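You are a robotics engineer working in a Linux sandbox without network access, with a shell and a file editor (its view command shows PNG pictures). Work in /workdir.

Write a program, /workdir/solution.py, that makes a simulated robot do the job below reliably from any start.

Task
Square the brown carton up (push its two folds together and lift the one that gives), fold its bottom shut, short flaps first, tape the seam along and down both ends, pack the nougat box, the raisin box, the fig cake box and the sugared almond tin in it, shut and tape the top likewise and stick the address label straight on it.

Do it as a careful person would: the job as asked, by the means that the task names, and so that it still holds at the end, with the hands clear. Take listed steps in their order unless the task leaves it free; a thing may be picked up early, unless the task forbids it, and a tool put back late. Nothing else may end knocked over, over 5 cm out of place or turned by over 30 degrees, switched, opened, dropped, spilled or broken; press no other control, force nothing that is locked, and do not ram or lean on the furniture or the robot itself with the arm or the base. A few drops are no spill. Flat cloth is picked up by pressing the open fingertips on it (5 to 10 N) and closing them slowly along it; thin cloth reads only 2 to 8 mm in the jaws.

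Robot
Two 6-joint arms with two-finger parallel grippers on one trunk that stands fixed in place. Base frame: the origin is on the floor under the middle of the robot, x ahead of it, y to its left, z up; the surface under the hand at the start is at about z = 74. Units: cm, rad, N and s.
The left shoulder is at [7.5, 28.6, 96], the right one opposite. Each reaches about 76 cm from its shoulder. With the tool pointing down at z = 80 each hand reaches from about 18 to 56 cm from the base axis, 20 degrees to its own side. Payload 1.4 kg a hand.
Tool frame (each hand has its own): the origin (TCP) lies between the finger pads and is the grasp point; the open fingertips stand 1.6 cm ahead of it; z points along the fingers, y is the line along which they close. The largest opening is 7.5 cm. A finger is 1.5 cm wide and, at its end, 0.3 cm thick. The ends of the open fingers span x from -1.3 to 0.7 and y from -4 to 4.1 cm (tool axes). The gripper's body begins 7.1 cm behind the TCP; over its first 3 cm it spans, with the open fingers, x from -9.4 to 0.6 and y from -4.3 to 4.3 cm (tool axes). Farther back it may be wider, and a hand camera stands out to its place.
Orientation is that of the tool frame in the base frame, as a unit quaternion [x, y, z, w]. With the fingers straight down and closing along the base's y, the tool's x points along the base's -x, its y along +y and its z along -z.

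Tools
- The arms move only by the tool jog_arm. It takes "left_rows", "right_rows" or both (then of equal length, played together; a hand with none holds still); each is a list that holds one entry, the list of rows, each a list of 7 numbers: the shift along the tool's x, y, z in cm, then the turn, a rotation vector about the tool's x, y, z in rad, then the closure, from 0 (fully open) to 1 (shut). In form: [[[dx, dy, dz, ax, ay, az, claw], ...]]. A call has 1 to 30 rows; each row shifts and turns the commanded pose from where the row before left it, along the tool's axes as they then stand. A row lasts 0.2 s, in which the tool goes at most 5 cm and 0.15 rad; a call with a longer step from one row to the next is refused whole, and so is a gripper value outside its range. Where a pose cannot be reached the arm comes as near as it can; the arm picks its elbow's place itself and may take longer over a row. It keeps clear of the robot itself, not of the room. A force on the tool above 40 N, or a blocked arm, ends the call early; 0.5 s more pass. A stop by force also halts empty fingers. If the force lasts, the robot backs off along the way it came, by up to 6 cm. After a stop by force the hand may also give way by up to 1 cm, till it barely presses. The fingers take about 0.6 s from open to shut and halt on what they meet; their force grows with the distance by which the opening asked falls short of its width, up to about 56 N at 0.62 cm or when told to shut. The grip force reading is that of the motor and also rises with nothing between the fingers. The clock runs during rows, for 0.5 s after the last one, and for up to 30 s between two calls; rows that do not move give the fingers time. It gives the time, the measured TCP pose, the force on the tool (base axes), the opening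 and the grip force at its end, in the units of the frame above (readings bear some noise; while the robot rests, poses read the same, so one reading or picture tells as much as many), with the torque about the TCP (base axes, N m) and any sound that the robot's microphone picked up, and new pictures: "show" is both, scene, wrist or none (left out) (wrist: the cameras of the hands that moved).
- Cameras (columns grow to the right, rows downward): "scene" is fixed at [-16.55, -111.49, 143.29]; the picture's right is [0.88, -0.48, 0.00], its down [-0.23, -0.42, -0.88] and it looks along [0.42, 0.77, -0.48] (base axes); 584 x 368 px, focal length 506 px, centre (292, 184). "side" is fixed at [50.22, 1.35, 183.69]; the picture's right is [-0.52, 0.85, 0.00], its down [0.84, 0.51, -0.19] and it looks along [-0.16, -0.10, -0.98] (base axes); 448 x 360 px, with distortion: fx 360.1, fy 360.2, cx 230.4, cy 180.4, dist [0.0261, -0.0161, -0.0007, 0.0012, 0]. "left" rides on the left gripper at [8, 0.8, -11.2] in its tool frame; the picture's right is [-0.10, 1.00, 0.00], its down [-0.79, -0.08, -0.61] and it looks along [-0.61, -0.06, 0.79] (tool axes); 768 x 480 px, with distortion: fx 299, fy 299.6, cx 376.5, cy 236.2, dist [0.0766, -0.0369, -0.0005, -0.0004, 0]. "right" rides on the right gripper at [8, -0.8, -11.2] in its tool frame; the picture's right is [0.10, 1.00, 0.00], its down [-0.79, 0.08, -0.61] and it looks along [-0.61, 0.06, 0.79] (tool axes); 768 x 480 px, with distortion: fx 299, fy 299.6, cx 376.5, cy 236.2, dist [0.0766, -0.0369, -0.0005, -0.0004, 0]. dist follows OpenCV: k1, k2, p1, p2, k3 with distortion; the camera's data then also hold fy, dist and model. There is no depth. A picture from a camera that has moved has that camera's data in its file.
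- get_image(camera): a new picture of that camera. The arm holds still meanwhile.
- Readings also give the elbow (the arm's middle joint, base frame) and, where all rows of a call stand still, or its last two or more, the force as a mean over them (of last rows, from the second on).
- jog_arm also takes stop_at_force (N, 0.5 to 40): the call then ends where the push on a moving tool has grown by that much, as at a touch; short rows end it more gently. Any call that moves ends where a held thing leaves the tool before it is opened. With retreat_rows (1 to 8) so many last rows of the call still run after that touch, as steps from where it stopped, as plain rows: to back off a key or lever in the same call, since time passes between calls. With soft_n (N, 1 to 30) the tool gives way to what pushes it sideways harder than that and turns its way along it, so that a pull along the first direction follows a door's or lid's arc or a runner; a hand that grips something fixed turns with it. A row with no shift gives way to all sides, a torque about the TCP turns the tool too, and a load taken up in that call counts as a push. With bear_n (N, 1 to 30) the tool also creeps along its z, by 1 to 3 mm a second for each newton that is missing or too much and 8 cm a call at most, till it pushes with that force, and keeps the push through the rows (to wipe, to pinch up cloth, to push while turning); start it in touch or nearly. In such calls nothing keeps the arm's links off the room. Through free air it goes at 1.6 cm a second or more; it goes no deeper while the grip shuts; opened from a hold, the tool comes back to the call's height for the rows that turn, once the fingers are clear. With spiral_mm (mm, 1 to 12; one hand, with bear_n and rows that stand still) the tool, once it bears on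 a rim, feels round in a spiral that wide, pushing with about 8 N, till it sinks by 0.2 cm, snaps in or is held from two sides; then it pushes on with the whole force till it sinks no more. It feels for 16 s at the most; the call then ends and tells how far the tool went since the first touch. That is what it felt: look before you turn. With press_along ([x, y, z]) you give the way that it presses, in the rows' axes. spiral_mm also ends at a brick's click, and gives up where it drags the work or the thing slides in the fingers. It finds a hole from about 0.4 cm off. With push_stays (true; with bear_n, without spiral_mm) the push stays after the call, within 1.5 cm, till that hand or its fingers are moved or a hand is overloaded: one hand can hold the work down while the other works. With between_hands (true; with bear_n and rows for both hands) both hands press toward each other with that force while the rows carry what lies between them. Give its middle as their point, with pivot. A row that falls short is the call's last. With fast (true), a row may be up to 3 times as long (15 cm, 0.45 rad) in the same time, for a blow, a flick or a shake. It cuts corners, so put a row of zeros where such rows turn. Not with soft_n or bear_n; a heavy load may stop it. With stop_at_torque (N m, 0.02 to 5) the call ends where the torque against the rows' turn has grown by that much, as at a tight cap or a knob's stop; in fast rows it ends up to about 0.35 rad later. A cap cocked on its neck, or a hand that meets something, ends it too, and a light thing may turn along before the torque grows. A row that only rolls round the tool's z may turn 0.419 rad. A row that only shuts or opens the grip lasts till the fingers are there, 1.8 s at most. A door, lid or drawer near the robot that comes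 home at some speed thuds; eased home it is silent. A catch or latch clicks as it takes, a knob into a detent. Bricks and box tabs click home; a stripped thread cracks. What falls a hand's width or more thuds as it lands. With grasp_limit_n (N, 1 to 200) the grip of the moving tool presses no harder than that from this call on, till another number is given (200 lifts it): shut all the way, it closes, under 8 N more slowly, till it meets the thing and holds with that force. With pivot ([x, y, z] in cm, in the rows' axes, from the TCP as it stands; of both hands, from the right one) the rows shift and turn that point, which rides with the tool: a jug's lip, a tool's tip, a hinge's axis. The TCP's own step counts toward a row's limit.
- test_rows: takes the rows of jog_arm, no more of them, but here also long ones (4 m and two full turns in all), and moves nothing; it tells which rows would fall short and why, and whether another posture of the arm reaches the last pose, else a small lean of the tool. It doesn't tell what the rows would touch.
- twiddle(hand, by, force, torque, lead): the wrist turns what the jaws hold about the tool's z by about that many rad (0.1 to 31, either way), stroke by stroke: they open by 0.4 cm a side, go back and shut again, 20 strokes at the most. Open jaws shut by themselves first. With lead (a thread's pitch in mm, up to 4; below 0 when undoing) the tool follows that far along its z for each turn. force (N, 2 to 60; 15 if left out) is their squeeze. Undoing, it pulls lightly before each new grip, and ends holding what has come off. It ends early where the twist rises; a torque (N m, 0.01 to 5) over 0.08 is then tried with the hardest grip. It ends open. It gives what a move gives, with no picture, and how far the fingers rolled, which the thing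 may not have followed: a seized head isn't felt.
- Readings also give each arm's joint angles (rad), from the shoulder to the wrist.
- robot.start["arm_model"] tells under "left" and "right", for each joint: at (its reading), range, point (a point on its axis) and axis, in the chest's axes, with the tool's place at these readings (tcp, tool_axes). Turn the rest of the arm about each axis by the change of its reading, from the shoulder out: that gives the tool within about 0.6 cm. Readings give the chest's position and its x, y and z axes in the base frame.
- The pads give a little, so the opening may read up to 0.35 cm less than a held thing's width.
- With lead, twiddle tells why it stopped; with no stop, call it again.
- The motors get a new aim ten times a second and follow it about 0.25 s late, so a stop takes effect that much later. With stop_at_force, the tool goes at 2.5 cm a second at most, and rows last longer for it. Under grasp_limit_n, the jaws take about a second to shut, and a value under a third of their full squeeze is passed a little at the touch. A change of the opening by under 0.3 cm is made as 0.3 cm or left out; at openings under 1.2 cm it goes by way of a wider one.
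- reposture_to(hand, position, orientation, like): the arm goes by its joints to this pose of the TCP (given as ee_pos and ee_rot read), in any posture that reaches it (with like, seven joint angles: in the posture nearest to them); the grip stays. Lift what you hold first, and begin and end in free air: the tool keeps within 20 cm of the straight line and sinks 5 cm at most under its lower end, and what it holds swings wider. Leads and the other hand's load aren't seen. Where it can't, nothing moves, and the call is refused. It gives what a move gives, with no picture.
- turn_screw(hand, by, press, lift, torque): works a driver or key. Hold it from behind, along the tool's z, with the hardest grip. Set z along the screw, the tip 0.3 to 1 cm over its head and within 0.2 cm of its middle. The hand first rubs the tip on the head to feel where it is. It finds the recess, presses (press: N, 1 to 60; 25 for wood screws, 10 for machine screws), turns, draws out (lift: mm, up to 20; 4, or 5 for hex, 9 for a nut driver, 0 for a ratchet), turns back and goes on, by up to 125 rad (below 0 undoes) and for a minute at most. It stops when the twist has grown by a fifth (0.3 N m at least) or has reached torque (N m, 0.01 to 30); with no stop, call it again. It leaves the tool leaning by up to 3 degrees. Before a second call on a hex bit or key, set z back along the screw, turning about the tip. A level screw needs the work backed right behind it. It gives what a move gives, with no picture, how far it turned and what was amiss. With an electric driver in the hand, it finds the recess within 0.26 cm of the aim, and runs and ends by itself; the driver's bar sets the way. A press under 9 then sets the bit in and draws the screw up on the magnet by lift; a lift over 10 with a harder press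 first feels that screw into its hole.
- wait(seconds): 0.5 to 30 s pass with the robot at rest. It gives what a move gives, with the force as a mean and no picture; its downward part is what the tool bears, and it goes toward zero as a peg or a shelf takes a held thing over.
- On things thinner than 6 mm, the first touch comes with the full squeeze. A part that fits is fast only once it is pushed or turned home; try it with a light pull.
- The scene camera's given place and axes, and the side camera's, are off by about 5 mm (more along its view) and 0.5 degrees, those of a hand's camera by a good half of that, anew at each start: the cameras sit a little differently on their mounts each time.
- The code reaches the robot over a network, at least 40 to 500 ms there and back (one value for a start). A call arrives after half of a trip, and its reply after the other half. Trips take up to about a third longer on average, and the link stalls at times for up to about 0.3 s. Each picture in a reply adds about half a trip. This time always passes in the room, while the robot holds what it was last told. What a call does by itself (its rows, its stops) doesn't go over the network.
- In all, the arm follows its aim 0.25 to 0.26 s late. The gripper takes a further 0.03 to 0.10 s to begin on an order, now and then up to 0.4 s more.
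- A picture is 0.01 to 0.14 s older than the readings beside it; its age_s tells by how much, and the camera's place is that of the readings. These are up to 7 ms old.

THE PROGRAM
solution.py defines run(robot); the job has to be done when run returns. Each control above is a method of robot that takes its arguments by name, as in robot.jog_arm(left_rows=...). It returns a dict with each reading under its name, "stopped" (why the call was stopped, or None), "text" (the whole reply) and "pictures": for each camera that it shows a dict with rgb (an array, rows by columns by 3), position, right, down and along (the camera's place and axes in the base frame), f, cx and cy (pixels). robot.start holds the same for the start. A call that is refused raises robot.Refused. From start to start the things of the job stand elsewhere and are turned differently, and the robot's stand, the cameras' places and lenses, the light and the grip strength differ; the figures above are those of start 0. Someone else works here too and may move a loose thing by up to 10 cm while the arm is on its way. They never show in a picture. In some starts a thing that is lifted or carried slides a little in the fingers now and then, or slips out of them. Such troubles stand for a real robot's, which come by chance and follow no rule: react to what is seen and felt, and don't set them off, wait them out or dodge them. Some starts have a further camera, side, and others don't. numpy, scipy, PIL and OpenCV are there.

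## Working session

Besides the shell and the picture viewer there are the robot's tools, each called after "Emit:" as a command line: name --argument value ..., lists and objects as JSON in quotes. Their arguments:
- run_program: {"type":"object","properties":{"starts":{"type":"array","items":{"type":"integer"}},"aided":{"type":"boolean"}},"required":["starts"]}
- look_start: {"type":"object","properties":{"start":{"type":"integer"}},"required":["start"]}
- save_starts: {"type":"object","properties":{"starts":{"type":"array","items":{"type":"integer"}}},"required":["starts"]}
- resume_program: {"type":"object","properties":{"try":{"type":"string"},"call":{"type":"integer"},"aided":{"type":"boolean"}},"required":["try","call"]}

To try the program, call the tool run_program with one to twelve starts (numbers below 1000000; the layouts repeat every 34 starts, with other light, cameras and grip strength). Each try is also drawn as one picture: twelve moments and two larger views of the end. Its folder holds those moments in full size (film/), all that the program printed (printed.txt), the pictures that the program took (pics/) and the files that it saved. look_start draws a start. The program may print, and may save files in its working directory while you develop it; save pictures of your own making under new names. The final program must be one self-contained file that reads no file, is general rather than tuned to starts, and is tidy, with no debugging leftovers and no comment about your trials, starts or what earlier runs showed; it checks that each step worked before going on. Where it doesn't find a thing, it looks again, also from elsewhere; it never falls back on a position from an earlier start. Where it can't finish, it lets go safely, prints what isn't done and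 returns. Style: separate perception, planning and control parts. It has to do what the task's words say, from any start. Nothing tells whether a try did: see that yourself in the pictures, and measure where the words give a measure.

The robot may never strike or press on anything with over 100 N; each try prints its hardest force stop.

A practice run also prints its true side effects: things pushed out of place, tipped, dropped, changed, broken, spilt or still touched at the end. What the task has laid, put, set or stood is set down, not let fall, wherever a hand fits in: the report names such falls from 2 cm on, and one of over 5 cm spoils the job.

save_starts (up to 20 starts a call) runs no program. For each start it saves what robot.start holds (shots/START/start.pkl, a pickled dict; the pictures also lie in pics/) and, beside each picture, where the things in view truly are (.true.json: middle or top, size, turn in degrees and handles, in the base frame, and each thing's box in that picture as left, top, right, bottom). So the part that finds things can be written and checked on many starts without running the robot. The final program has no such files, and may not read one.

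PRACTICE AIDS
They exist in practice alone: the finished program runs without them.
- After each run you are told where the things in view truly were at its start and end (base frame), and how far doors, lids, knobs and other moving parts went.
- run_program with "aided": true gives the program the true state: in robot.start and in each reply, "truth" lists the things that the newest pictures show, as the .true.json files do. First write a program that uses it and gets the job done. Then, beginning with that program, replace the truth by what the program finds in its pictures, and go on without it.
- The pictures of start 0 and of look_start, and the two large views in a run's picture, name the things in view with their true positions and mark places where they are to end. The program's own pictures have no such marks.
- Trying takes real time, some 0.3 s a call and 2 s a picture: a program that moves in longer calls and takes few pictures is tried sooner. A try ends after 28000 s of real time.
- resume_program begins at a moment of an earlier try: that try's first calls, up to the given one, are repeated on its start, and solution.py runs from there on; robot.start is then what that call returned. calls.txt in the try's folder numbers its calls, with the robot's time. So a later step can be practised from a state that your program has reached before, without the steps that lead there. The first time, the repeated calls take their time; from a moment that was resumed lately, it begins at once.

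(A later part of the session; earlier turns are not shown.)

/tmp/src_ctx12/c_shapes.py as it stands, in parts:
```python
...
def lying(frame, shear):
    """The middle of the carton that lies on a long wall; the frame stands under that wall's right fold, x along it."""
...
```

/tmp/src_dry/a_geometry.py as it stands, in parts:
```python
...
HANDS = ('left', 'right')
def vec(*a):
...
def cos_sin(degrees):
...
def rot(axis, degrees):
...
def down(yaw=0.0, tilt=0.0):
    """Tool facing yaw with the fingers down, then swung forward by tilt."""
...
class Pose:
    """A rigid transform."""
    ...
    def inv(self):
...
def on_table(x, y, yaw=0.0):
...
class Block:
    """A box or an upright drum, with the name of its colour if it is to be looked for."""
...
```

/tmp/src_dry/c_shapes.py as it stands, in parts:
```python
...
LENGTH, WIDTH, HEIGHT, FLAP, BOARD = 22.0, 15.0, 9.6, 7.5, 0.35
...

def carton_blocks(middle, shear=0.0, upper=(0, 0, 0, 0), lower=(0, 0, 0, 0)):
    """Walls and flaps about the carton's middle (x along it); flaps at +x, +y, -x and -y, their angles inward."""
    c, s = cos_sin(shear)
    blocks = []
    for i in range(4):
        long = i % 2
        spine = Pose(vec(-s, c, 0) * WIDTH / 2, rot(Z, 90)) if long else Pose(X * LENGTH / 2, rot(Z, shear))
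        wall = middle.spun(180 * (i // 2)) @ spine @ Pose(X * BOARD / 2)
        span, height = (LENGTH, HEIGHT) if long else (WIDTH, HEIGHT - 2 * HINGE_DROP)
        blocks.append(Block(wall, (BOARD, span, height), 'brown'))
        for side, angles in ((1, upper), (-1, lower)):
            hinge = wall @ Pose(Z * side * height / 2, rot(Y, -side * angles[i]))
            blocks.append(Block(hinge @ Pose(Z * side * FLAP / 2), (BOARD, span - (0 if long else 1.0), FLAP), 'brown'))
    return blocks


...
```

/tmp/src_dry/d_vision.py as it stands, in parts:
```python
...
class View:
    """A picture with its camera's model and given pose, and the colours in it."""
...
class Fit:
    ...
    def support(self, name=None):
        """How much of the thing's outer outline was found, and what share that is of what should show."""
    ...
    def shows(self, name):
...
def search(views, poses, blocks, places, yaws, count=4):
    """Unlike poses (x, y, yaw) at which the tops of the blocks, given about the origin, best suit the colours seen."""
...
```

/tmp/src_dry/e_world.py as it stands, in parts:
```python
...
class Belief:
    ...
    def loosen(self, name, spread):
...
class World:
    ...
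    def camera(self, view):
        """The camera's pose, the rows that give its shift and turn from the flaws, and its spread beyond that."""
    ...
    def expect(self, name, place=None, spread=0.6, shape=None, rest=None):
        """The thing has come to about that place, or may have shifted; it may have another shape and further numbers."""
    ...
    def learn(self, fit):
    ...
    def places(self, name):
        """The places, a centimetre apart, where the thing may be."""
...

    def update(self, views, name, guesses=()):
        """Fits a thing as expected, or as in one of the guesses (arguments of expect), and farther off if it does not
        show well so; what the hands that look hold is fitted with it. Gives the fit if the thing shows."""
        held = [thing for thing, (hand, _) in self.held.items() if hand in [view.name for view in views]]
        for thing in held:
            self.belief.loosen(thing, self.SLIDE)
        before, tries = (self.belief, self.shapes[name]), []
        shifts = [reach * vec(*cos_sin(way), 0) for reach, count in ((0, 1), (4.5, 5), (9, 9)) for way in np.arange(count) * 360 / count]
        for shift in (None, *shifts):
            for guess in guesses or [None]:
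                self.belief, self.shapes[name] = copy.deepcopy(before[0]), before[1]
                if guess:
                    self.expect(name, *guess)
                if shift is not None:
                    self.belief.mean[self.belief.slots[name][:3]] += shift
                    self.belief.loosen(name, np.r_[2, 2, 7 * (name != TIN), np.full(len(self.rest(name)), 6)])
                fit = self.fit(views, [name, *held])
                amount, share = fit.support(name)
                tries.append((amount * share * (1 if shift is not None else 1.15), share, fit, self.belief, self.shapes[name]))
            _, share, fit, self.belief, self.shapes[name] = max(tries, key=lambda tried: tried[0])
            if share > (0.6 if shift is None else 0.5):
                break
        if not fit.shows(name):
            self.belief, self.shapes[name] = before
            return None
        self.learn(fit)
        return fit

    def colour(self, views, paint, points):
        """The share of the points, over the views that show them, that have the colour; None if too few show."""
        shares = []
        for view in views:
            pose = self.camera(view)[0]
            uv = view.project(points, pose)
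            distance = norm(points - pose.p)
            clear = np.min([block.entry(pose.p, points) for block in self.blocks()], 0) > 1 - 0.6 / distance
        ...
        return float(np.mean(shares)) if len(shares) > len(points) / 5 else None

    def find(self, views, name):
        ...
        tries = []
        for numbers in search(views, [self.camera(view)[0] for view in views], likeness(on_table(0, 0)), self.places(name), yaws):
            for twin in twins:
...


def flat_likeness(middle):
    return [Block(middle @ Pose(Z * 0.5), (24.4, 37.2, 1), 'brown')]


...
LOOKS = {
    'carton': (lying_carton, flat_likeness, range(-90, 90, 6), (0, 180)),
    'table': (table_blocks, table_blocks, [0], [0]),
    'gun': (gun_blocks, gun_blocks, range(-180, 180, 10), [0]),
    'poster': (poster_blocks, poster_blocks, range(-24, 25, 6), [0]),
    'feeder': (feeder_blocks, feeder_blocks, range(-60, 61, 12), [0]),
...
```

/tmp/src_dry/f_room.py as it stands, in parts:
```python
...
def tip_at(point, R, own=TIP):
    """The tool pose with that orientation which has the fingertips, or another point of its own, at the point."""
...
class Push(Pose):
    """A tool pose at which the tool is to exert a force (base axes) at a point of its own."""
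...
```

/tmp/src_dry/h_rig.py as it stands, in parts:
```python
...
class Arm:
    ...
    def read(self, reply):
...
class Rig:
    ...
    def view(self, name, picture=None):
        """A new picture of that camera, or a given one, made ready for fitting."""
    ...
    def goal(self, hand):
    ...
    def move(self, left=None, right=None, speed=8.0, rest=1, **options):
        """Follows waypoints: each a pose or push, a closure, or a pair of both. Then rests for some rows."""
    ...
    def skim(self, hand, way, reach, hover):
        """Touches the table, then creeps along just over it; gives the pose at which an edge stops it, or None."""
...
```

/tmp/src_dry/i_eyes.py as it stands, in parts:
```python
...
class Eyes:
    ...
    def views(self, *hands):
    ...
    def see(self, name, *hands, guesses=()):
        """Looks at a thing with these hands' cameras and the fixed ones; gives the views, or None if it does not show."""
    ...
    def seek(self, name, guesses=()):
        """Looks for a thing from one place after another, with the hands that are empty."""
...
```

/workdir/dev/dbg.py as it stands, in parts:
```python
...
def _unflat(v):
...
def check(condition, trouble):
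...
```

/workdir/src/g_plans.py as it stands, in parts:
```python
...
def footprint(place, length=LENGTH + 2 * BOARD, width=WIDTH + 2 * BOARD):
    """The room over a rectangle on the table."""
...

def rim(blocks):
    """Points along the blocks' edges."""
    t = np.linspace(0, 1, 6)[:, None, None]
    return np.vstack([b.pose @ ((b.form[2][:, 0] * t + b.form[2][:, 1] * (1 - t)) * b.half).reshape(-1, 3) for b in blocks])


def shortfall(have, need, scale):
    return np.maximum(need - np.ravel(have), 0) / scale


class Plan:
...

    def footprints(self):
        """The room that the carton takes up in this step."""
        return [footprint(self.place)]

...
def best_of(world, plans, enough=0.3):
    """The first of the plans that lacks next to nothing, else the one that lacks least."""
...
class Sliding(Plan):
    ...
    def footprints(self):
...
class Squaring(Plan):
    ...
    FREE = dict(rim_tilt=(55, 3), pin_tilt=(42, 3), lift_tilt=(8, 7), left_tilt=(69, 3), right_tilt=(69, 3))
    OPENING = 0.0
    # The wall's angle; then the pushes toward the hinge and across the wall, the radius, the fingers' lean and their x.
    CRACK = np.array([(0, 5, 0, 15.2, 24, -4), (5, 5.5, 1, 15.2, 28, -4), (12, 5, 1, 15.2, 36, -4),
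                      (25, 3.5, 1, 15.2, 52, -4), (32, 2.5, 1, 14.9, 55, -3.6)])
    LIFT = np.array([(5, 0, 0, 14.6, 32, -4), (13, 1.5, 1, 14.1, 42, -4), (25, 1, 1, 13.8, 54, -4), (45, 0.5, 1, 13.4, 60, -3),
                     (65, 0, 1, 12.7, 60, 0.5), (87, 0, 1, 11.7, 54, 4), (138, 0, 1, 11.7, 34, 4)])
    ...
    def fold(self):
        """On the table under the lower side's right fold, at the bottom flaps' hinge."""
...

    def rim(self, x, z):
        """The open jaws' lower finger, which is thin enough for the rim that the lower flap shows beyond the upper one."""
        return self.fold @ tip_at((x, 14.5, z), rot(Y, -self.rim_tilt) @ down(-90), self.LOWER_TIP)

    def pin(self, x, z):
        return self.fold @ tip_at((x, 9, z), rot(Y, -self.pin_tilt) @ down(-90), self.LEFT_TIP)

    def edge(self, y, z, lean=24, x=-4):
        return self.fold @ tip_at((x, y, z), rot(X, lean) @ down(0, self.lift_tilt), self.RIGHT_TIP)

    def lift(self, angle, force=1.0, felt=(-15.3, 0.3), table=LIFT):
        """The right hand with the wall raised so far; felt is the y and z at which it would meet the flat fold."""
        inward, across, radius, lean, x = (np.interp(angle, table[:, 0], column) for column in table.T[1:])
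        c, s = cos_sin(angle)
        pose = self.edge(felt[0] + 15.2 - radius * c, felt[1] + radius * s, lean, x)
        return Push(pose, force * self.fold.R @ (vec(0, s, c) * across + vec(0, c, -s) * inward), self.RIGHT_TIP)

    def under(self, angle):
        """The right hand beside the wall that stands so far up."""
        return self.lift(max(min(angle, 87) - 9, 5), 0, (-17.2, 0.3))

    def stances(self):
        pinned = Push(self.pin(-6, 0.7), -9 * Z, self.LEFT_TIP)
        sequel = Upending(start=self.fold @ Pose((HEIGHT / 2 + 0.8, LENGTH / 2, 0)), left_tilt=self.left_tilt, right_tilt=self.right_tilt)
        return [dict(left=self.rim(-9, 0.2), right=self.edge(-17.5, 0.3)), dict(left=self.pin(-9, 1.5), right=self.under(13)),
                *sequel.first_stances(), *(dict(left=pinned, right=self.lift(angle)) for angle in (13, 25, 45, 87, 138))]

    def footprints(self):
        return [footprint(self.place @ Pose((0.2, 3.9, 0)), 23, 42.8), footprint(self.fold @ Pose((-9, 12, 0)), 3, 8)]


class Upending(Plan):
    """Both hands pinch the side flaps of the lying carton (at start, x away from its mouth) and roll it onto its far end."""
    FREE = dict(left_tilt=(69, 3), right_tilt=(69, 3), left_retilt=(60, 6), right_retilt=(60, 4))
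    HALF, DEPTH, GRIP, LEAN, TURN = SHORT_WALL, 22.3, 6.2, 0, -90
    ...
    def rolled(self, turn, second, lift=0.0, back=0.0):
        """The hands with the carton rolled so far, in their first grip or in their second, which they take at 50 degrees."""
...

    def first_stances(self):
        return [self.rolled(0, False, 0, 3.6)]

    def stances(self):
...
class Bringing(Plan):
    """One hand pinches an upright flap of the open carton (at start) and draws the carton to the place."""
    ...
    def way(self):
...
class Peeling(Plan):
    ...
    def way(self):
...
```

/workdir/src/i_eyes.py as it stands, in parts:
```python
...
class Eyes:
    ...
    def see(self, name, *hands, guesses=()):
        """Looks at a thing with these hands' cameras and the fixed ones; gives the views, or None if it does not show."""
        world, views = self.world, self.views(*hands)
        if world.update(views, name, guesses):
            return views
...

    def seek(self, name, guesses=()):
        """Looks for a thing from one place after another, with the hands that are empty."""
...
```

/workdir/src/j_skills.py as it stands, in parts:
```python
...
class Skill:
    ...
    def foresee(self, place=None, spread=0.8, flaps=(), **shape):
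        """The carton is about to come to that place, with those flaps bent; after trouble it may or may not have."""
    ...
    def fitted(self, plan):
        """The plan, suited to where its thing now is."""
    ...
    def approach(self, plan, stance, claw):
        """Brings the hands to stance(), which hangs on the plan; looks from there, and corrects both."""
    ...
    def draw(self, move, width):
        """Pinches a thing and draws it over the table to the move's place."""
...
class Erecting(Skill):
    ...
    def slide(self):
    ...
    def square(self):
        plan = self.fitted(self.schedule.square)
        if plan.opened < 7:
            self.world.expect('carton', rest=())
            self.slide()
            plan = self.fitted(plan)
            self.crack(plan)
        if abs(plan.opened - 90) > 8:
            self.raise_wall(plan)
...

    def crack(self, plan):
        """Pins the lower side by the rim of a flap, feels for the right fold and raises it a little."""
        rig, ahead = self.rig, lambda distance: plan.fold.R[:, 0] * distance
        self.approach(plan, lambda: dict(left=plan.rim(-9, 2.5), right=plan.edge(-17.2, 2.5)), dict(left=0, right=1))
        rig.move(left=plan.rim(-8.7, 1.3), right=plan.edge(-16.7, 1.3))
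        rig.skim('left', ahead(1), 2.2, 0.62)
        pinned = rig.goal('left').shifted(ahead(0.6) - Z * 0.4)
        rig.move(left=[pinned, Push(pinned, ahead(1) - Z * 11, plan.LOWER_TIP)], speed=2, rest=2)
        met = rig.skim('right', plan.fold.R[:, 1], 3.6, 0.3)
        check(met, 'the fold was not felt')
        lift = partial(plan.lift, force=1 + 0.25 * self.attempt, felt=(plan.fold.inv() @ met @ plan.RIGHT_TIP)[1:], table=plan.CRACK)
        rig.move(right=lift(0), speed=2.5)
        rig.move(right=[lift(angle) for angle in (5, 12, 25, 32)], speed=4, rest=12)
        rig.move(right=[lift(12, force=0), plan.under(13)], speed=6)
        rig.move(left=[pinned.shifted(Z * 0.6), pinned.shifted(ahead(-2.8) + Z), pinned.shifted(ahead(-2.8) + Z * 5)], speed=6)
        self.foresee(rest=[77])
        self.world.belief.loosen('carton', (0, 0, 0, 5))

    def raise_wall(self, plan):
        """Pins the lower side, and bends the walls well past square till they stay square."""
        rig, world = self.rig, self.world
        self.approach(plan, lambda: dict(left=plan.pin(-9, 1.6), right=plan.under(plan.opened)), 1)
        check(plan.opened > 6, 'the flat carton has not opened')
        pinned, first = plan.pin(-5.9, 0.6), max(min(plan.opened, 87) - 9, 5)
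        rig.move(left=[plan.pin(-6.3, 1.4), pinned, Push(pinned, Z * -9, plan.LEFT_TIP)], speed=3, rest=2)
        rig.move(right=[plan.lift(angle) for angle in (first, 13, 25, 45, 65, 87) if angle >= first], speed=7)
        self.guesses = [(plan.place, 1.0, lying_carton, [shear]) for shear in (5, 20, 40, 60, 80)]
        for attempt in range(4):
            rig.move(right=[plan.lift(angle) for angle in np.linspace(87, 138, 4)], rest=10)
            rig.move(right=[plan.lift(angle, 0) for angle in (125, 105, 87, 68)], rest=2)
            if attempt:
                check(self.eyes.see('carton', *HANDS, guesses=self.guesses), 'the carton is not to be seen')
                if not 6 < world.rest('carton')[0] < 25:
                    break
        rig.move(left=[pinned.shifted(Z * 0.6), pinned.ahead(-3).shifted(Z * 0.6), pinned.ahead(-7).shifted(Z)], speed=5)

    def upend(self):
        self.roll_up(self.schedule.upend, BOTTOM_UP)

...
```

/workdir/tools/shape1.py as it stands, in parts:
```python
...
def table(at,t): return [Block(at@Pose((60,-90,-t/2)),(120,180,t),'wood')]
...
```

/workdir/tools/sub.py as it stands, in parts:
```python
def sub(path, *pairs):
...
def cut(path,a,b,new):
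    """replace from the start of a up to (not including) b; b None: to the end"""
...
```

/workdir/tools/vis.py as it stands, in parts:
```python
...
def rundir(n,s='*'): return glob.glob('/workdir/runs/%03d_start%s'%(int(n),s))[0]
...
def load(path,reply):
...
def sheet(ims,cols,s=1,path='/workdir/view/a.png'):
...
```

```bash
cd /workdir
python3 - <<'E'
exec(open('/workdir/tools/sub.py').read())
cut('src/g_plans.py',"    CRACK = np.array(","    LIFT = np","""    CRACK = np.array([(0, 3.5, 0, 15.2, 28, -4), (5, 3.5, 1, 15.2, 30, -4), (25, 3, 1, 15.2, 36, -4), (44, 2, 1, 15.0, 42, -4)])
""")
cut('src/g_plans.py',"    def rim(self, x, z):","    def footprints(self):\n        return [footprint(self.place @ Pose((0.2, 3.9",'''    def rim(self, x, z):
        """The open jaws' lower finger, which is thin enough for the rim that the lower flap shows beyond the upper one."""
        return self.fold @ tip_at((x, 17.5, z), rot(Y, -self.rim_tilt) @ down(-90), self.LOWER_TIP)

    def pin(self, x, z):
        return self.fold @ tip_at((x, 9, z), rot(Y, -self.pin_tilt) @ down(-90), self.LEFT_TIP)

    def raising(self, table, own, angle, force, flat):
        """That point of the right hand with the wall raised so far; flat is the y and z at which it meets the flat fold."""
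        inward, across, radius, lean, x = (np.interp(angle, table[:, 0], column) for column in table.T[1:])
        c, s = cos_sin(angle)
        pose = self.fold @ tip_at((x, flat[0] + 15.2 - radius * c, flat[1] + radius * s), rot(X, lean) @ down(0, self.lift_tilt), own)
        return Push(pose, force * self.fold.R @ (vec(0, s, c) * across + vec(0, c, -s) * inward), own)

    def crack(self, angle, force=0.0, flat=(-15.3, 0.3)):
        """The pad of the open jaws' lower finger on the fold."""
        return self.raising(self.CRACK, self.LOWER_TIP, angle, force, flat)

    def lift(self, angle, force=1.0, flat=(-15.3, 0.3)):
        """The shut fingers under the wall."""
        return self.raising(self.LIFT, self.RIGHT_TIP, angle, force, flat)

    def under(self, angle):
        """The shut fingers beside the wall that stands so far up."""
        return self.lift(max(min(angle, 87) - 9, 5), 0, (-17.2, 0.3))

    def stances(self):
        pinned = Push(self.pin(-6, 0.7), -9 * Z, self.LEFT_TIP)
        sequel = Upending(start=self.fold @ Pose((HEIGHT / 2 + 0.8, LENGTH / 2, 0)), left_tilt=self.left_tilt, right_tilt=self.right_tilt)
        return [dict(left=self.rim(-9, 0.2), right=self.crack(0, 0, (-17.5, 0.3))), dict(left=self.rim(-7, 0.2), right=self.crack(44, 1)),
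                dict(left=self.pin(-9, 1.5), right=self.under(22)), *sequel.first_stances(),
                *(dict(left=pinned, right=self.lift(angle)) for angle in (25, 45, 87, 138))]

''')
cut('src/j_skills.py',"    def crack(self, plan):","    def upend(self):",'''    def crack(self, plan):
        """Pins the lower side by the rim of a flap, feels for the right fold, pushes it in and raises it part way."""
        rig, ahead = self.rig, lambda distance: plan.fold.R[:, 0] * distance
        self.approach(plan, lambda: dict(left=plan.rim(-9, 2.5), right=plan.crack(0, 0, (-17.2, 2.5))), 0)
        rig.move(left=plan.rim(-8.7, 1.3), right=plan.crack(0, 0, (-16.7, 1.3)))
        rig.skim('left', ahead(1), 2.2, 0.58)
        pinned = rig.goal('left').shifted(ahead(0.6) - Z * 0.4)
        rig.move(left=[pinned, Push(pinned, ahead(1) - Z * 11, plan.LOWER_TIP)], speed=2, rest=2)
        met = rig.skim('right', plan.fold.R[:, 1], 3.6, 0.3)
        check(met, 'the fold was not felt')
        flat, force = (plan.fold.inv() @ met @ plan.LOWER_TIP)[1:], 1 + 0.2 * self.attempt
        rig.move(right=plan.crack(0, force, flat), speed=2.5)
        rig.move(right=[plan.crack(angle, force, flat) for angle in (5, 15, 25, 35, 44)], speed=4, rest=10)
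        rig.move(right=[plan.crack(24, 0, flat), plan.crack(20, 0, flat - (2.5, 0))], speed=6)
        rig.move(left=[pinned.shifted(Z * 0.6), pinned.shifted(ahead(-2.8) + Z), pinned.shifted(ahead(-5.5) + Z * 2)], speed=6)
        self.foresee(rest=[68])
        self.world.belief.loosen('carton', (0, 0, 0, 8))

    def raise_wall(self, plan):
        """Pins the lower side, and bends the walls well past square till they stay square."""
        rig, world = self.rig, self.world
        self.approach(plan, lambda: dict(left=plan.pin(-9, 1.8), right=plan.under(plan.opened)), 1)
        check(plan.opened > plan.AJAR, 'the flat carton has not opened')
        pinned, first = plan.pin(-5.7, 0.6), min(plan.opened, 87) - 9
        rig.reach(left=plan.pin(-6.1, 1.5), speed=4)
        rig.move(left=[pinned, Push(pinned, Z * -9, plan.LEFT_TIP)], speed=3, rest=2)
        rig.move(right=[plan.lift(angle) for angle in (first, 13, 25, 45, 65, 87) if angle >= first], speed=7)
        self.guesses = [(plan.place, 1.0, lying_carton, [shear]) for shear in (80, 60, 40, 20, 5)]
        for attempt in range(4):
            rig.move(right=[plan.lift(angle) for angle in np.linspace(87, 138, 4)], rest=10)
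            rig.move(right=[plan.lift(angle, 0) for angle in (125, 105, 87, 68)], rest=2)
            if attempt:
                check(self.eyes.see('carton', *HANDS, guesses=self.guesses), 'the carton is not to be seen')
                if not 6 < world.rest('carton')[0] < 25:
                    break
        rig.move(left=[pinned.shifted(Z * 0.6), pinned.ahead(-3).shifted(Z * 0.6), pinned.ahead(-7).shifted(Z)], speed=5)

''')
sub('src/j_skills.py',("if plan.opened < 7:","if plan.opened <= plan.AJAR:"),
 ("""            self.world.expect('carton', rest=())
            self.slide()
            plan = self.fitted(plan)
""","""            if plan.opened < 7:
                self.world.expect('carton', rest=())
                self.slide()
            plan = self.fitted(plan)
"""),
 ("""        plan = self.fitted(plan)
        self.approach(plan, lambda: plan.rolled(0, False, 0, 3.6), 0.55)
""","""        if self.fitted(plan).lack > max(plan.lack + 1, 3.5):
            self.draw(best_of(world, self.fitted(plan).bringings(world.place('carton'), plan.start)), 0.5)
        plan = self.fitted(plan)
        self.approach(plan, lambda: plan.rolled(0, False, 0, 3.6), 0.55)
"""))
sub('src/g_plans.py',("    OPENING = 0.0\n    # The wall","    OPENING, AJAR = 0.0, 13\n    # The wall"),
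("""    def first_stances(self):
        return [self.rolled(0, False, 0, 3.6)]
""","""    def bringings(self, lying, start):
        \"\"\"Plans for drawing the carton, by one side flap, from where it is lying to a better start.\"\"\"
        grips = [lying.inv() @ pose for pose in self.rolled(0, False).values()]
        return (Bringing(start @ self.start.inv() @ lying, start=lying, hand=hand, grip=grip) for hand in HANDS for grip in grips)

    def first_stances(self):
        return [self.rolled(0, False, 0, 3.6)]
"""))
cut('src/e_world.py',"    def update(self, views","    def colour(",'''    def search(self, views, name, likeness, yaws):
        """The places (x, y, yaw) all over the table at which the colours best suit the likeness."""
        return search(views, [self.camera(view)[0] for view in views], likeness(on_table(0, 0)), self.places(name), yaws)

    def elsewhere(self, views, name, guesses):
        """Rounds of guesses that differ from these in their place: the same, wherever the colours suit, and all round."""
        shifted = lambda shift: [(place.shifted(shift), 2.0, shape, rest) for place, _, shape, rest in guesses]
        yield shifted(0)
        if name in LOOKS:
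            place, _, shape, rest = guesses[-1]
            likeness, yaws = (partial(hull, shape, rest), place.yaw + np.arange(-60, 61, 10)) if name == 'carton' else LOOKS[name][1:3]
            yield [(on_table(*numbers), 2.0, shape, rest) for numbers in self.search(views, name, likeness, yaws)]
        for reach, count in ((4.5, 5), (9, 9)):
            yield from (shifted(reach * vec(*cos_sin(way), 0)) for way in np.arange(count) * 360 / count)

    def update(self, views, name, guesses=()):
        """Fits a thing as expected, or as in one of the guesses (arguments of expect), and elsewhere if it does not
        show well so; what the hands that look hold is fitted with it. Gives the fit if the thing shows."""
        held = [thing for thing, (hand, _) in self.held.items() if hand in [view.name for view in views]]
        for thing in held:
            self.belief.loosen(thing, self.SLIDE)
        before, tries = (self.belief, self.shapes[name]), []
        rounds = itertools.chain([guesses or [None]], self.elsewhere(views, name, guesses or [self.guess(name)]))
        for later, batch in enumerate(rounds):
            for guess in batch:
                self.belief, self.shapes[name] = copy.deepcopy(before[0]), before[1]
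                if guess:
                    self.expect(name, *guess)
                if later:
                    self.belief.loosen(name, np.r_[0, 0, 0, np.full(len(self.rest(name)), 6)])
                fit = self.fit(views, [name, *held])
                amount, share = fit.support(name)
                tries.append((amount * share * (1 if later else 1.15), share, fit, self.belief, self.shapes[name]))
            _, share, fit, self.belief, self.shapes[name] = max(tries, key=lambda tried: tried[0])
            if share > (0.6 if later < 2 else 0.5):
                break
        if not fit.shows(name):
            self.belief, self.shapes[name] = before
            return None
        self.learn(fit)
        return fit

''')
sub('src/e_world.py',("""        for numbers in search(views, [self.camera(view)[0] for view in views], likeness(on_table(0, 0)), self.places(name), yaws):""","""        for numbers in self.search(views, name, likeness, yaws):"""),
("""def flat_likeness(middle):
    return [Block(middle @ Pose(Z * 0.5), (24.4, 37.2, 1), 'brown')]
""","""def hull(shape, rest, foot):
    \"\"\"The box round the carton in one of its shapes.\"\"\"
    points = rim(shape(Pose(), *rest))
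    return [Block(foot @ Pose((points.min(0) + points.max(0)) / 2), np.ptp(points, axis=0), 'brown')]
"""),("(lying_carton, flat_likeness,","(lying_carton, partial(hull, lying_carton, ()),"))
cut('src/g_plans.py',"def rim(blocks):","def shortfall","")
sub('src/c_shapes.py',("def carton_blocks(",'''def rim(blocks):
    """Points along the blocks' edges."""
    t = np.linspace(0, 1, 6)[:, None, None]
    return np.vstack([b.pose @ ((b.form[2][:, 0] * t + b.form[2][:, 1] * (1 - t)) * b.half).reshape(-1, 3) for b in blocks])


def carton_blocks('''))
cut('src/i_eyes.py',"        world, views = self.world, self.views(*hands)\n","    def seek(","""        views = self.views(*hands)
        return views if self.world.update(views, name, guesses) else None

""")
E
python3 - <<'E'
exec(open('/workdir/tools/vis.py').read())
b=hull(lying_carton,(),on_table(0,0))[0]; print(b.pose.p,b.half*2)
E
sed -n 80,200p tools/vis.py; grep -n "fit%\|fit.*pkl" -A6 dev/dbg.py | head -60
```

```text
[ 0.    0.   74.61] [24.6  37.02  1.22]
    S=pickle.load(open('/workdir/tools/surv_s.pkl','rb'))[s%34]; T=things(s); W=World()
    if s%34==8: S['table'][1]=55
    S['gun']=np.array(S['gun'])-(0,0,3.5)
    for n in ('table','gun','poster'): W.put(n,LOOKS[n][0],S[n],[.3]*3)
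    F=true_flat(T)@Pose(Y*3.5); W.put('carton',lying_carton,(*F.p[:2],F.yaw),[.3]*3)
    t=T['address label']; W.put('feeder',feeder_blocks,(*t['centre'][:2],wrap(t['yaw']+90)),[.3]*3)
    for n in GOODS if goods else ():
        if n in T: W.put(n,LOOKS[n][0],(*T[n]['centre'][:2],T[n]['yaw']),[.3]*3)
    return W

exec(open('/workdir/dev/dbg.py').read().split('#FLAT')[1])
def world_of(d,name):
    s=pickle.load(open(d+'/states.pkl','rb'))[name]; W=World(); vars(W).update(_unflat(s['parts'][0])); return W
def view_of(d,call,W):
    L=log_of(d); f=glob.glob(d+'/c%03d_*.png'%call)[0][:-4]; r=L[[x['call'] for x in L].index(call)]
    v=load(f,r); v.arms=[b for h in HANDS for b in arm_blocks(h,W.tool(h,tool_of(r,h)),r[h+'_finger_gap'])]
    if v.name in HANDS:
        k=v.tool@W.tool(v.name,v.tool).inv(); v.arms=[Block(k@b.pose,2*b.half,None,b.form) for b in v.arms]
    W.balance(v); return v
111:    pickle.dump(_flat([self, name, list(guesses), [(v.name, getattr(v, 'tool', None), v.arms, v.cast, v.call) for v in views]]), open('fit%03d.pkl' % CALLS[0], 'wb'))
112-    fit = _update(self, views, name, guesses)
113-    say('see', name, ''.join(v.name[0] for v in views), before, '->', *((self.belief[name], '%.0f %.2f' % fit.support(name)) if fit else ('NONE',)), true_text(name),
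114-        *['%s %s %.0f %.2f' % (n, self.belief[n] * (1, 1, 1, 57, 57, 57), *fit.support(n)) for n in self.held if fit and n in fit.numbers], '%.0fs' % (time.time() - t))
115-    return fit
116-World.find, World.update = _dfind, _dupdate
117-_view = Rig.view
```

```bash
cd /workdir; cat > tools/refit.py <<'E'
# refit.py run call [call..]: repeats the update of that call with the present code; draws into view/a.png
exec(open('/workdir/tools/vis.py').read())
def refit(d,call):
    st,name,guesses,vs=_unflat(pickle.load(open(d+'/fit%03d.pkl'%call,'rb')))
    W=st; views=[]
    for n,tool,arms,cast,c in vs:
        path=d+'/c%03d_%s'%(c,n); p=json.load(open(path+'.json')); p['rgb']=cv2.imread(path+'.png')[:,:,::-1].copy()
        v=View(n,p); v.rgb=p['rgb']; v.tool,v.arms,v.cast=tool,arms,cast; views.append(v)
    return W,name,guesses,views
if __name__=='__main__':
    d=rundir(*sys.argv[1].split('_')); ims=[]
    for call in map(int,sys.argv[2:]):
        W,name,guesses,views=refit(d,call); t=time.time(); b=W.belief[name].copy(); f=W.update(views,name,guesses)
        print(call,name,b,'->',(W.belief[name],np.round(f.support(name),2)) if f else None,'%.1fs'%(time.time()-t))
        if f: ims+=[cv2.resize(draw(v,e,fd),(768,480)) for v,e,fd in zip(views,f.edges,f.found)]
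    if ims: sheet(ims,2)
E
python3 tools/refit.py 107 219 227 274 206; python3 tools/plan1.py "[4,8,10,16,19,20,23,26]" Sv
```

```text
219 carton [ 49.75 -13.04  -3.95  78.7 ] -> (array([ 53.58, -19.08,   7.96, -13.77]), array([70.05,  0.43])) 13.1s
227 carton [ 53.24 -19.16   7.29 -10.87] -> (array([ 50.96, -37.14, -27.35,  -0.12]), array([184.38,   0.79])) 3.6s
274 carton [ 53.24 -19.16   7.29 -10.87] -> (array([ 50.99, -37.14, -27.24,  -0.13]), array([130.37,   0.74])) 3.5s
206 carton [ 49.27 -13.09  -2.83  77.  ] -> (array([ 49.75, -13.04,  -3.95,  78.7 ]), array([121.34,   0.76])) 0.3s
 4 |S 49 -11  -0 w0.0  rim_tilt=55 pin_tilt=42 lift_tilt=8 left_tilt=69 right_tilt=69 1s
 8 |S 50 -11   0 w0.0  rim_tilt=55 pin_tilt=42 lift_tilt=8 left_tilt=69 right_tilt=69 1s
10 |S 47 -20 -15 w1.9 thing:2 rim_tilt=55 pin_tilt=45 lift_tilt=8 left_tilt=69 right_tilt=68 1s
16 |S 47 -31 -29 w2.1 3rJ2,thing:2 rim_tilt=55 pin_tilt=42 lift_tilt=8 left_tilt=69 right_tilt=66 2s
19 |S 48 -31 -29 w2.0 3rJ2,thing:2 rim_tilt=55 pin_tilt=42 lift_tilt=8 left_tilt=69 right_tilt=66 2s
20 |S 45  -8 -20 w4.9 3rT4,thing:5 rim_tilt=54 pin_tilt=42 lift_tilt=-0 left_tilt=69 right_tilt=71 2s
23 |S 48 -37 -36 w1.6 3rJ2 rim_tilt=55 pin_tilt=43 lift_tilt=8 left_tilt=69 right_tilt=65 2s
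26 |S 51 -17  -8 w2.9 thing:3 rim_tilt=55 pin_tilt=42 lift_tilt=10 left_tilt=69 right_tilt=69 2s
```

```bash
cd /workdir; python3 tools/dry.py "[4]"; python3 tools/build.py dev/x_job.py 106:2 STOP=None PATIENCE=2
```

```text
4 sim 143 calls 56 pics 26 cpu 14 fig(35,46) sug(45,45) slidelr1.0 | TROUBLE square the carton up: the carton does not stay square (square137)
resume 106_start38 57
2843 lines
```

```bash
cd /workdir; cat tools/dry.py
```

```text
# dry.py "range(34)" [v]: the whole job on a kinematic stand-in, with true places
exec(open('/workdir/tools/vis.py').read())
import traceback
V=len(sys.argv)>2
class Fake:
    Refused=KeyError
    def __init__(s,k): s.start=pickle.load(open('/workdir/shots/%d/start.pkl'%[j for j in range(k%34,1000,34) if os.path.exists('/workdir/shots/%d/start.pkl'%j)][0],'rb'))
def note(s):
    if s.split(':')[0] not in [n.split(':')[0] for n in NOTES]: NOTES.append(s)
def jog(self,steps,options):
    global SIM,NC; SIM+=0.2*len(steps)+0.8; NC+=1; self.heard+='rip'
    where=sys._getframe(2).f_code.co_name; f=sys._getframe(2)
    while isinstance(f.f_locals.get('self'),(Rig,Eyes)): f=f.f_back
    tag='%s%d'%(f.f_code.co_name,f.f_lineno)+('<'+f.f_back.f_code.co_name if f.f_code.co_name in ('approach','roll') else '')
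    for h in steps[0]:
        arm=self.arms[h]; q=np.array([solve_arm(h,s[h].pose)[0] for s in steps]); ms=[solve_arm(h,s[h].command) for s in steps]
        m=min(min(st,*(a-JOINT_LOW),*(JOINT_HIGH-a)) for a,st in ms)
        if m<0.0: note('%s %s J:%.2f'%(tag,h[0],m))
        if where!='travel':
            room=self.room(h,None,('carton',*[n for n in CUR if n in self.world.shapes])); room.others=None; g=room.gaps(q)
            if g[:,:2].min()<-0.3: note('%s %s trunk:%.1f'%(tag,h[0],g[:,:2].min()))
            if g[:,3:].min()<0.2: note('%s %s thing:%.1f'%(tag,h[0],g[:,3:].min()))
        arm.aim=steps[-1][h]; arm.at=arm.aim.pose
        arm.gap=FULL_GAP*(1-arm.aim.claw) if arm.aim.claw<1 else f.f_locals.get('width',arm.gap if arm.weight else 0.3)
    a=arms_apart(*[np.array([solve_arm(h,s[h].command if h in s else self.arms[h].aim.command)[0] for s in steps]) for h in HANDS]).min()
    if a<1.5: note('%s apart:%.1f'%(tag,a))
Rig.jog=jog
def wait(self,t):
    global SIM; SIM+=t
Rig.wait=wait
Rig.skim=lambda self,h,way,reach,hover:(self.move(**{h:self.goal(h).shifted(way*1.8+Z*(TABLE+hover-(self.goal(h)@TIP)[2]))}),self.goal(h))[1]
def see(self,name,*hands,guesses=()):
    global NP; NP+=len(hands)+2
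    if guesses: self.world.expect(name,*guesses[0])
    return [1]
Eyes.see=see; Eyes.views=lambda *a:[]; World.colour=lambda *a:None; World.update=lambda *a:True
def survey(self):
    o=oracle(S); 
    for n in o.shapes: self.world.put(n,o.shapes[n],o.belief[n],[.3]*3)
    self.world.floor=TABLE; self.rest(*HANDS)
Eyes.survey=survey
Skill.insist=lambda self,step,*a:step(*a)
_take=Handling.take
def take(self,plan,*a):
    CUR[:]=[plan.thing]
    if plan.wants(self.world).max()>2.5: note('take %s lack:%.0f'%(plan.thing[:3],plan.wants(self.world).max()))
    _take(self,plan,*a)
Handling.take=take
_sd=Handling.set_down
def sd(self,plan):
    CUR[:]=[plan.thing]
    if plan.thing!='gun': DID.append('%s(%.0f,%.0f)%s'%(plan.thing[:3],*plan.place.p[:2],'!%.0f'%plan.lack if plan.lack>1.5 else ''))
    _sd(self,plan)
Handling.set_down=sd
_st=Sliding.stroke
_dr=Skill.draw
def dr(self,move,width):
    CUR[:]=[move.thing]
    if move.thing=='gun': DID.append('draw%.0f/%.0f!%.0f'%(move.start.gap(move.place)[0],57*move.start.gap(move.place)[1],move.lack))
    _dr(self,move,width)
Skill.draw=dr
def st(self,w):
    r=_st(self,w); DID.append('slide%s%.1f'%(''.join(h[0] for h in r.points),r.shares[-1]) if r else 'NOSLIDE'); return r
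Sliding.stroke=st
_bo=Bringing.options.__func__
Bringing.options=classmethod(lambda c,*a:(DID.append('bring'),_bo(c,*a))[1])
_route=Room.route
def route(self,a,b,spare):
    t=time.time(); r=_route(self,a,b,spare)
    if r is None and V: print('     no route',self.hand,spare,'%.1fs'%(time.time()-t),'q',a,b,'gaps',*[np.r_[g[:3],g[3:-1].min(),g[-1]] for g in self.gaps(np.array([a,b]))])
    return r
Room.route=route
for S in eval(sys.argv[1]):
    NOTES,DID,CUR,SIM,NC,NP=[],[],[],0,0,0; t0=time.time(); job=Job(Fake(S))
    for words,action in job.steps():
        t=time.time(); s0=SIM
        if 'label' in words: CUR[:]=['feeder']
        try: action()
        except Trouble as e:
            tb=[f for f in traceback.extract_tb(e.__traceback__) if 'skills' in f.filename]
            NOTES.append('TROUBLE %s: %s (%s)'%(words,e,' '.join('%s%d'%(f.name,f.lineno) for f in tb))); break
        if V and words.startswith('find'): print({k:'%.0f %.0f %.0f !%.1f'%(*v.place.p[:2],v.place.yaw,v.lack) for k,v in vars(job.taping.schedule).items() if isinstance(v,Plan)})
        if V: print('   %-36s sim %3.0f cpu %.1f'%(words,SIM-s0,time.time()-t))
    print(S,'sim %.0f calls %d pics %d cpu %.0f'%(SIM,NC,NP,time.time()-t0),' '.join(DID),'|','; '.join(NOTES),flush=True)
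```

```bash
cd /workdir; sed -i 's/self.world.expect(name,\*guesses\[0\])/self.world.expect(name,*guesses[-1])/' tools/dry.py; python3 tools/dry.py "[4]"
```

```text
4 sim 1112 calls 464 pics 200 cpu 42 fig(35,46) sug(45,45) slidelr1.0 bring fig(41,34) bring | 
```

Emit:
resume_program --try "runs/106_start38" --call 57 --aided true

```text
start 38: the program ran to its end; ended at 611 s after 312 calls; force stops 0; side effects: pc gun is still touched; picture: runs/108_start38/film.png
truly, at the start (base frame, cm): brown carton middle [43.4, -6.1, 74.2], turned -66.0 degrees; nougat box middle [40.1, 35.7, 75.2], turned -11.0 degrees; brown carton inside top [39.5, -7.8, 81.8], turned -66.0 degrees; raisin box middle [33.5, 25.7, 75.8], turned 76.0 degrees; fig cake box middle [38.0, 13.7, 75.5], turned -26.0 degrees; sugared almond tin middle [50.4, 13.6, 76.9], turned -109.0 degrees; address label middle [59.6, 22.3, 81.5], turned -100.0 degrees; brown carton left bottom flap middle [34.4, -6.2, 74.8], turned to 0.0 degrees (shut 90.0, open 0.0); brown carton front bottom flap middle [35.5, -9.6, 74.2], turned to 0.0 degrees (shut 90.0, open 0.0); brown carton left wall middle [42.0, -2.9, 74.8], turned to 2.0 degrees (shut 90.0, open 0.0); brown carton left top flap middle [49.5, 0.4, 74.8], turned to 0.0 degrees (shut 90.0, open 0.0); brown carton back bottom flap middle [41.5, -23.3, 75.1], turned to 0.0 degrees (shut 90.0, open 0.0); brown carton front top flap middle [51.3, -2.7, 74.2], turned to 0.0 degrees (shut 90.0, open 0.0); brown carton back wall middle [49.4, -19.9, 75.1], turned to 178.0 degrees (shut 90.0, open 0.0); brown carton right bottom flap middle [43.2, -26.4, 74.4], turned to -0.0 degrees (shut 90.0, open 0.0); brown carton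 right wall middle [50.8, -23.1, 74.4], turned to 2.0 degrees (shut 90.0, open 0.0)
truly, at the end (base frame, cm): brown carton middle [41.7, -7.6, 86.4], turned -173.0 degrees; nougat box middle [40.1, 35.7, 75.2], turned -11.0 degrees; brown carton inside top [42.6, -15.2, 90.6], turned -173.0 degrees; raisin box middle [33.5, 25.7, 75.8], turned 76.0 degrees; fig cake box middle [35.1, 46.0, 75.5], turned 0.0 degrees; sugared almond tin middle [43.7, 45.2, 76.9], turned -19.0 degrees; address label middle [59.6, 22.3, 81.5], turned -100.0 degrees; red tape gun middle [52.9, -13.5, 106.8], turned 7.0 degrees; brown carton front bottom flap middle [42.0, -10.4, 93.8], turned to 46.9 degrees (shut 90.0, open 0.0); brown carton left bottom flap middle [49.8, -14.4, 91.0], turned to 87.5 degrees (shut 90.0, open 0.0); brown carton back bottom flap middle [42.9, -20.0, 93.7], turned to 49.5 degrees (shut 90.0, open 0.0); brown carton right bottom flap middle [35.1, -16.1, 91.0], turned to 87.7 degrees (shut 90.0, open 0.0); brown carton back wall middle [43.2, -22.9, 86.4], turned to 91.0 degrees (shut 90.0, open 0.0); brown carton right wall middle [31.3, -16.5, 86.4], turned to 89.0 degrees (shut 90.0, open 0.0); brown carton front top flap middle [41.7, -7.6, 77.8], turned to -0.8 degrees (shut 90.0, open 0.0); brown carton back top flap middle [43.2, -22.8, 77.8], turned to 2.0 degrees (shut 90.0, open 0.0)
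truly, parts that move: brown carton left bottom flap turns from 90 (shut) to 0 (open) degrees: 0 at the start, -1 to 134.9 on the way, 87.5 at the end; brown carton front bottom flap turns from 90 (shut) to 0 (open) degrees: 0 at the start, -4.8 to 82.2 on the way, 46.9 at the end; brown carton left wall turns from 90 (shut) to 0 (open) degrees: 2 at the start, 2 to 135 on the way, 89 at the end; brown carton left top flap turns from 90 (shut) to 0 (open) degrees: 0 at the start, 0 to 0 on the way, 0 at the end; brown carton back bottom flap turns from 90 (shut) to 0 (open) degrees: 0 at the start, -6.1 to 90.3 on the way, 49.5 at the end; brown carton front top flap turns from 90 (shut) to 0 (open) degrees: 0 at the start, -2.6 to 1.6 on the way, -0.8 at the end; brown carton back wall turns from 90 (shut) to 0 (open) degrees: 178 at the start, 45 to 178 on the way, 91 at the end; brown carton right bottom flap turns from 90 (shut) to 0 (open) degrees: -0 at the start, -1.3 to 122 on the way, 87.7 at the end
#353 TROUBLE the left hand cannot reach its place approach:2141 tape:2500 insist:2088 TRUE [42.5 -15.3 86.4] yaw 6 sh -1 up[88 47 88 50] low[0 nan -0 2]
#361 TROUBLE the left hand cannot reach its place approach:2141 tape:2500 insist:2088 TRUE [42.5 -15.2 86.4] yaw 6 sh -1 up[88 47 88 50] low[0 nan nan nan]
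#369 TROUBLE the left hand cannot reach its place approach:2141 tape:2500 insist:2088 TRUE [42.5 -15.2 86.4] yaw 6 sh -1 up[88 47 88 50] low[0 nan nan nan]
#369 END 10 tape the bottom SystemError('out of patience') run:2836 insist:2092 _dback:2821
```

```bash
cd /workdir; cut -c1-190 runs/108_start38/trace.txt | grep -v "== mark"
```

```text
#57 >> square the carton up
#63 see carton lrss [46.2 -13.4 23.3] -> [46.2 -13.4 23.2] 133 0.77 TRUE [46.4 -13 74.6] z-axis 24/-0 sh 88 T[0 nan -0 0] B[0 0 -0 0] 0s
#77 see carton lrss [49.3 -11.7 0 ] -> [49.1 -13 0.5] 143 0.79 TRUE [49.2 -12.6 74.6] z-axis 1/-0 sh 88 T[0 nan -0 nan] B[0 0 -0 0] 0s
#83 see carton lrss [49.1 -13 0.5] -> [49 -13 0.5] 140 0.79 TRUE [49.2 -12.6 74.6] z-axis 1/0 sh 88 T[nan 0 -0 nan] B[0 0 -0 0] 0s
#136 see carton lrss [49 -13 0.5 68 ] -> [49.4 -13 -1.4 76.6] 128 0.79 TRUE [49.7 -12.5 76 ] z-axis -1/-0 sh 78 T[nan 0 -0 0] B[0 0 0 -0] 0s
#152 see carton lrss [49.4 -13 -1.4 76.6] -> [50.1 -12.8 -1.8 0.8] 125 0.78 TRUE [50.5 -5.2 81.8] z-axis -1/-0 sh 1 T[nan nan -0 0] B[0 0 1 -0] 1s
#153 >> stand it bottom up
#160 see carton lrss [50.1 -12.8 -1.8 0.8] -> [50.1 -12.8 -1.7 0.8] 243 0.81 TRUE [50.5 -5.2 81.9] z-axis -1/-0 sh 1 T[0 nan -0 nan] B[0 0 1 -0] 0s
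#182 see carton lrss [41.6 -3.3 63.6 0 0 0 0 0 ] -> [40.6 -2.6 61.9 2 0.3 -0.3 0.5 0.4] 136 0.79 TRUE [40.8 -2.3 86.4] yaw 62 sh 1 up[-1 0 1 0] low[0 nan -0 nan] 0s
#182 >> crease one short bottom flap
#187 see carton rss [40.6 -2.6 61.9 2 0.3 -0.3 0.5 0.4] -> [40.6 -2.6 62.1 1.1 0.1 0.2 0.6 0.7] 130 0.81 TRUE [40.7 -2.3 86.4] yaw 62 sh 1 up[-1 0 1 0] low[nan 2 -0 nan] 0s
#203 see carton lss [41.6 -3.3 63.6 1.1 0.1 0.2 0.6 0.7] -> [41 -3.5 64.1 -3.4 -1 0.9 1.5 0.5] 77 0.82 TRUE [41.1 -3.2 86.4] yaw 64 sh -3 up[-1 0 1 0] low[nan 1 -0 nan] 0s
#214 >> crease the other short bottom flap
#218 see carton lss [41 -3.5 64.1 -3.4 -1 0.9 28 0.5] -> [40.9 -3.1 66.1 -2.7 -0.7 -0.3 25.1 2 ] 100 0.81 TRUE [40.8 -2.8 86.4] yaw 67 sh -2 up[-1 0 26 0] low[0 1 nan nan] 0s
#229 >> fold the short bottom flaps
#235 see carton lrss [40.9 -3.1 66.1 -2.7 28 -0.3 25.1 2 ] -> [41.1 -3.3 67.5 -2.2 26.4 0.8 23.9 2.1] 144 0.77 TRUE [41.1 -3 86.4] yaw 68 sh -3 up[25 0 26 0] low[0 nan -0 nan] 0s
#254 see carton lrss [41.1 -3.3 67.5 -2.2 70 0.8 70 2.1] -> [39.9 -2.3 73.4 -2.6 76.4 -1.3 68.7 0.2] 145 0.73 TRUE [40 -1.9 86.4] yaw 74 sh -3 up[78 -1 71 -1] low[0 nan -0 nan] 0s
#254 >> bend one long bottom flap in
#259 see carton rss [39.9 -2.3 73.4 -2.6 76.4 -1.3 68.7 0.2] -> [39.9 -2.3 73.4 -2.5 76.5 -1.4 69.5 -0.4] 108 0.70 TRUE [40 -2 86.4] yaw 74 sh -3 up[78 -1 71 -1] low[nan 2 -0 0] 0s
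#286 see carton rss [41.6 -3.3 63.6 -2.5 86 37 86 -0.4] -> [41 -3.1 64.9 -3.1 87.3 34.8 80.8 0 ] 101 0.74 TRUE [41 -2.7 86.4] yaw 65 sh -2 up[88 36 82 -1] low[0 nan -0 nan] 0s
#286 >> bend the other long bottom flap in
#291 see carton rss [41 -3.1 64.9 -3.1 87.3 34.8 80.8 0 ] -> [41 -3.1 64.9 -2.8 86.8 35.3 81.8 -0.8] 116 0.80 TRUE [41 -2.7 86.4] yaw 65 sh -2 up[88 36 82 -1] low[nan 1 -0 0] 0s
#311 see carton rss [42.9 -12 -2 -2.8 86 35.3 86 37 ] -> [42.7 -12.2 -1.5 -2.2 90.6 29.6 85.3 36.7] 117 0.86 TRUE [42.9 -11.9 86.4] yaw -1 sh -1 up[86 28 87 36] low[nan 0 -0 2] 0s
#311 >> fold the long bottom flaps
#317 see carton lrss [42.7 -12.2 -1.5 -2.2 90.6 29.6 85.3 36.7] -> [42.7 -12.3 -1.8 -2 90.9 28.9 85.3 36.5] 131 0.83 TRUE [42.9 -11.9 86.4] yaw -1 sh -1 up[86 28 87 36] low[nan 0 nan 2] 0s
#336 see carton lrss [42.7 -12.3 -1.8 -2 90.9 52 85.3 52 ] -> [42.3 -15.5 5.8 -2.2 91.1 48.6 85.2 51.4] 118 0.83 TRUE [42.4 -15.3 86.4] yaw 6 sh -1 up[88 47 88 50] low[nan -1 -0 2] 0s
#336 >> tape the bottom
#341 see gun rss [55.4 -50.4 22.6] -> [55.4 -50.5 22.7] 71 0.71 TRUE [52.8 -52.3 76.9] y23.0 t0 0s
#353 TROUBLE the left hand cannot reach its place approach:2141 tape:2500 insist:2088 TRUE [42.5 -15.3 86.4] yaw 6 sh -1 up[88 47 88 50] low[0 nan -0 2]
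#353 RETRY after None
#360 see carton lss [42.2 -15.5 5.8 -2.2 91.1 48.6 85.2 51.4] -> [42.2 -15.5 6.3 -1.5 91.7 49 85.7 49.2] 111 0.86 TRUE [42.5 -15.2 86.4] yaw 6 sh -1 up[88 47 88 50] low[0 nan nan nan] 0s
#361 TROUBLE the left hand cannot reach its place approach:2141 tape:2500 insist:2088 TRUE [42.5 -15.2 86.4] yaw 6 sh -1 up[88 47 88 50] low[0 nan nan nan]
#361 RETRY after None
#368 see carton lss [42.2 -15.5 6.3 -1.5 91.7 49 85.7 49.2] -> [42.2 -15.5 6.3 -1.6 92.1 48.9 85.3 49.1] 111 0.86 TRUE [42.5 -15.2 86.4] yaw 6 sh -1 up[88 47 88 50] low[0 nan nan nan] 0s
#369 TROUBLE the left hand cannot reach its place approach:2141 tape:2500 insist:2088 TRUE [42.5 -15.2 86.4] yaw 6 sh -1 up[88 47 88 50] low[0 nan nan nan]
#369 RETRY after None
#369 END 10 tape the bottom SystemError('out of patience') run:2836 insist:2092 _dback:2821
```

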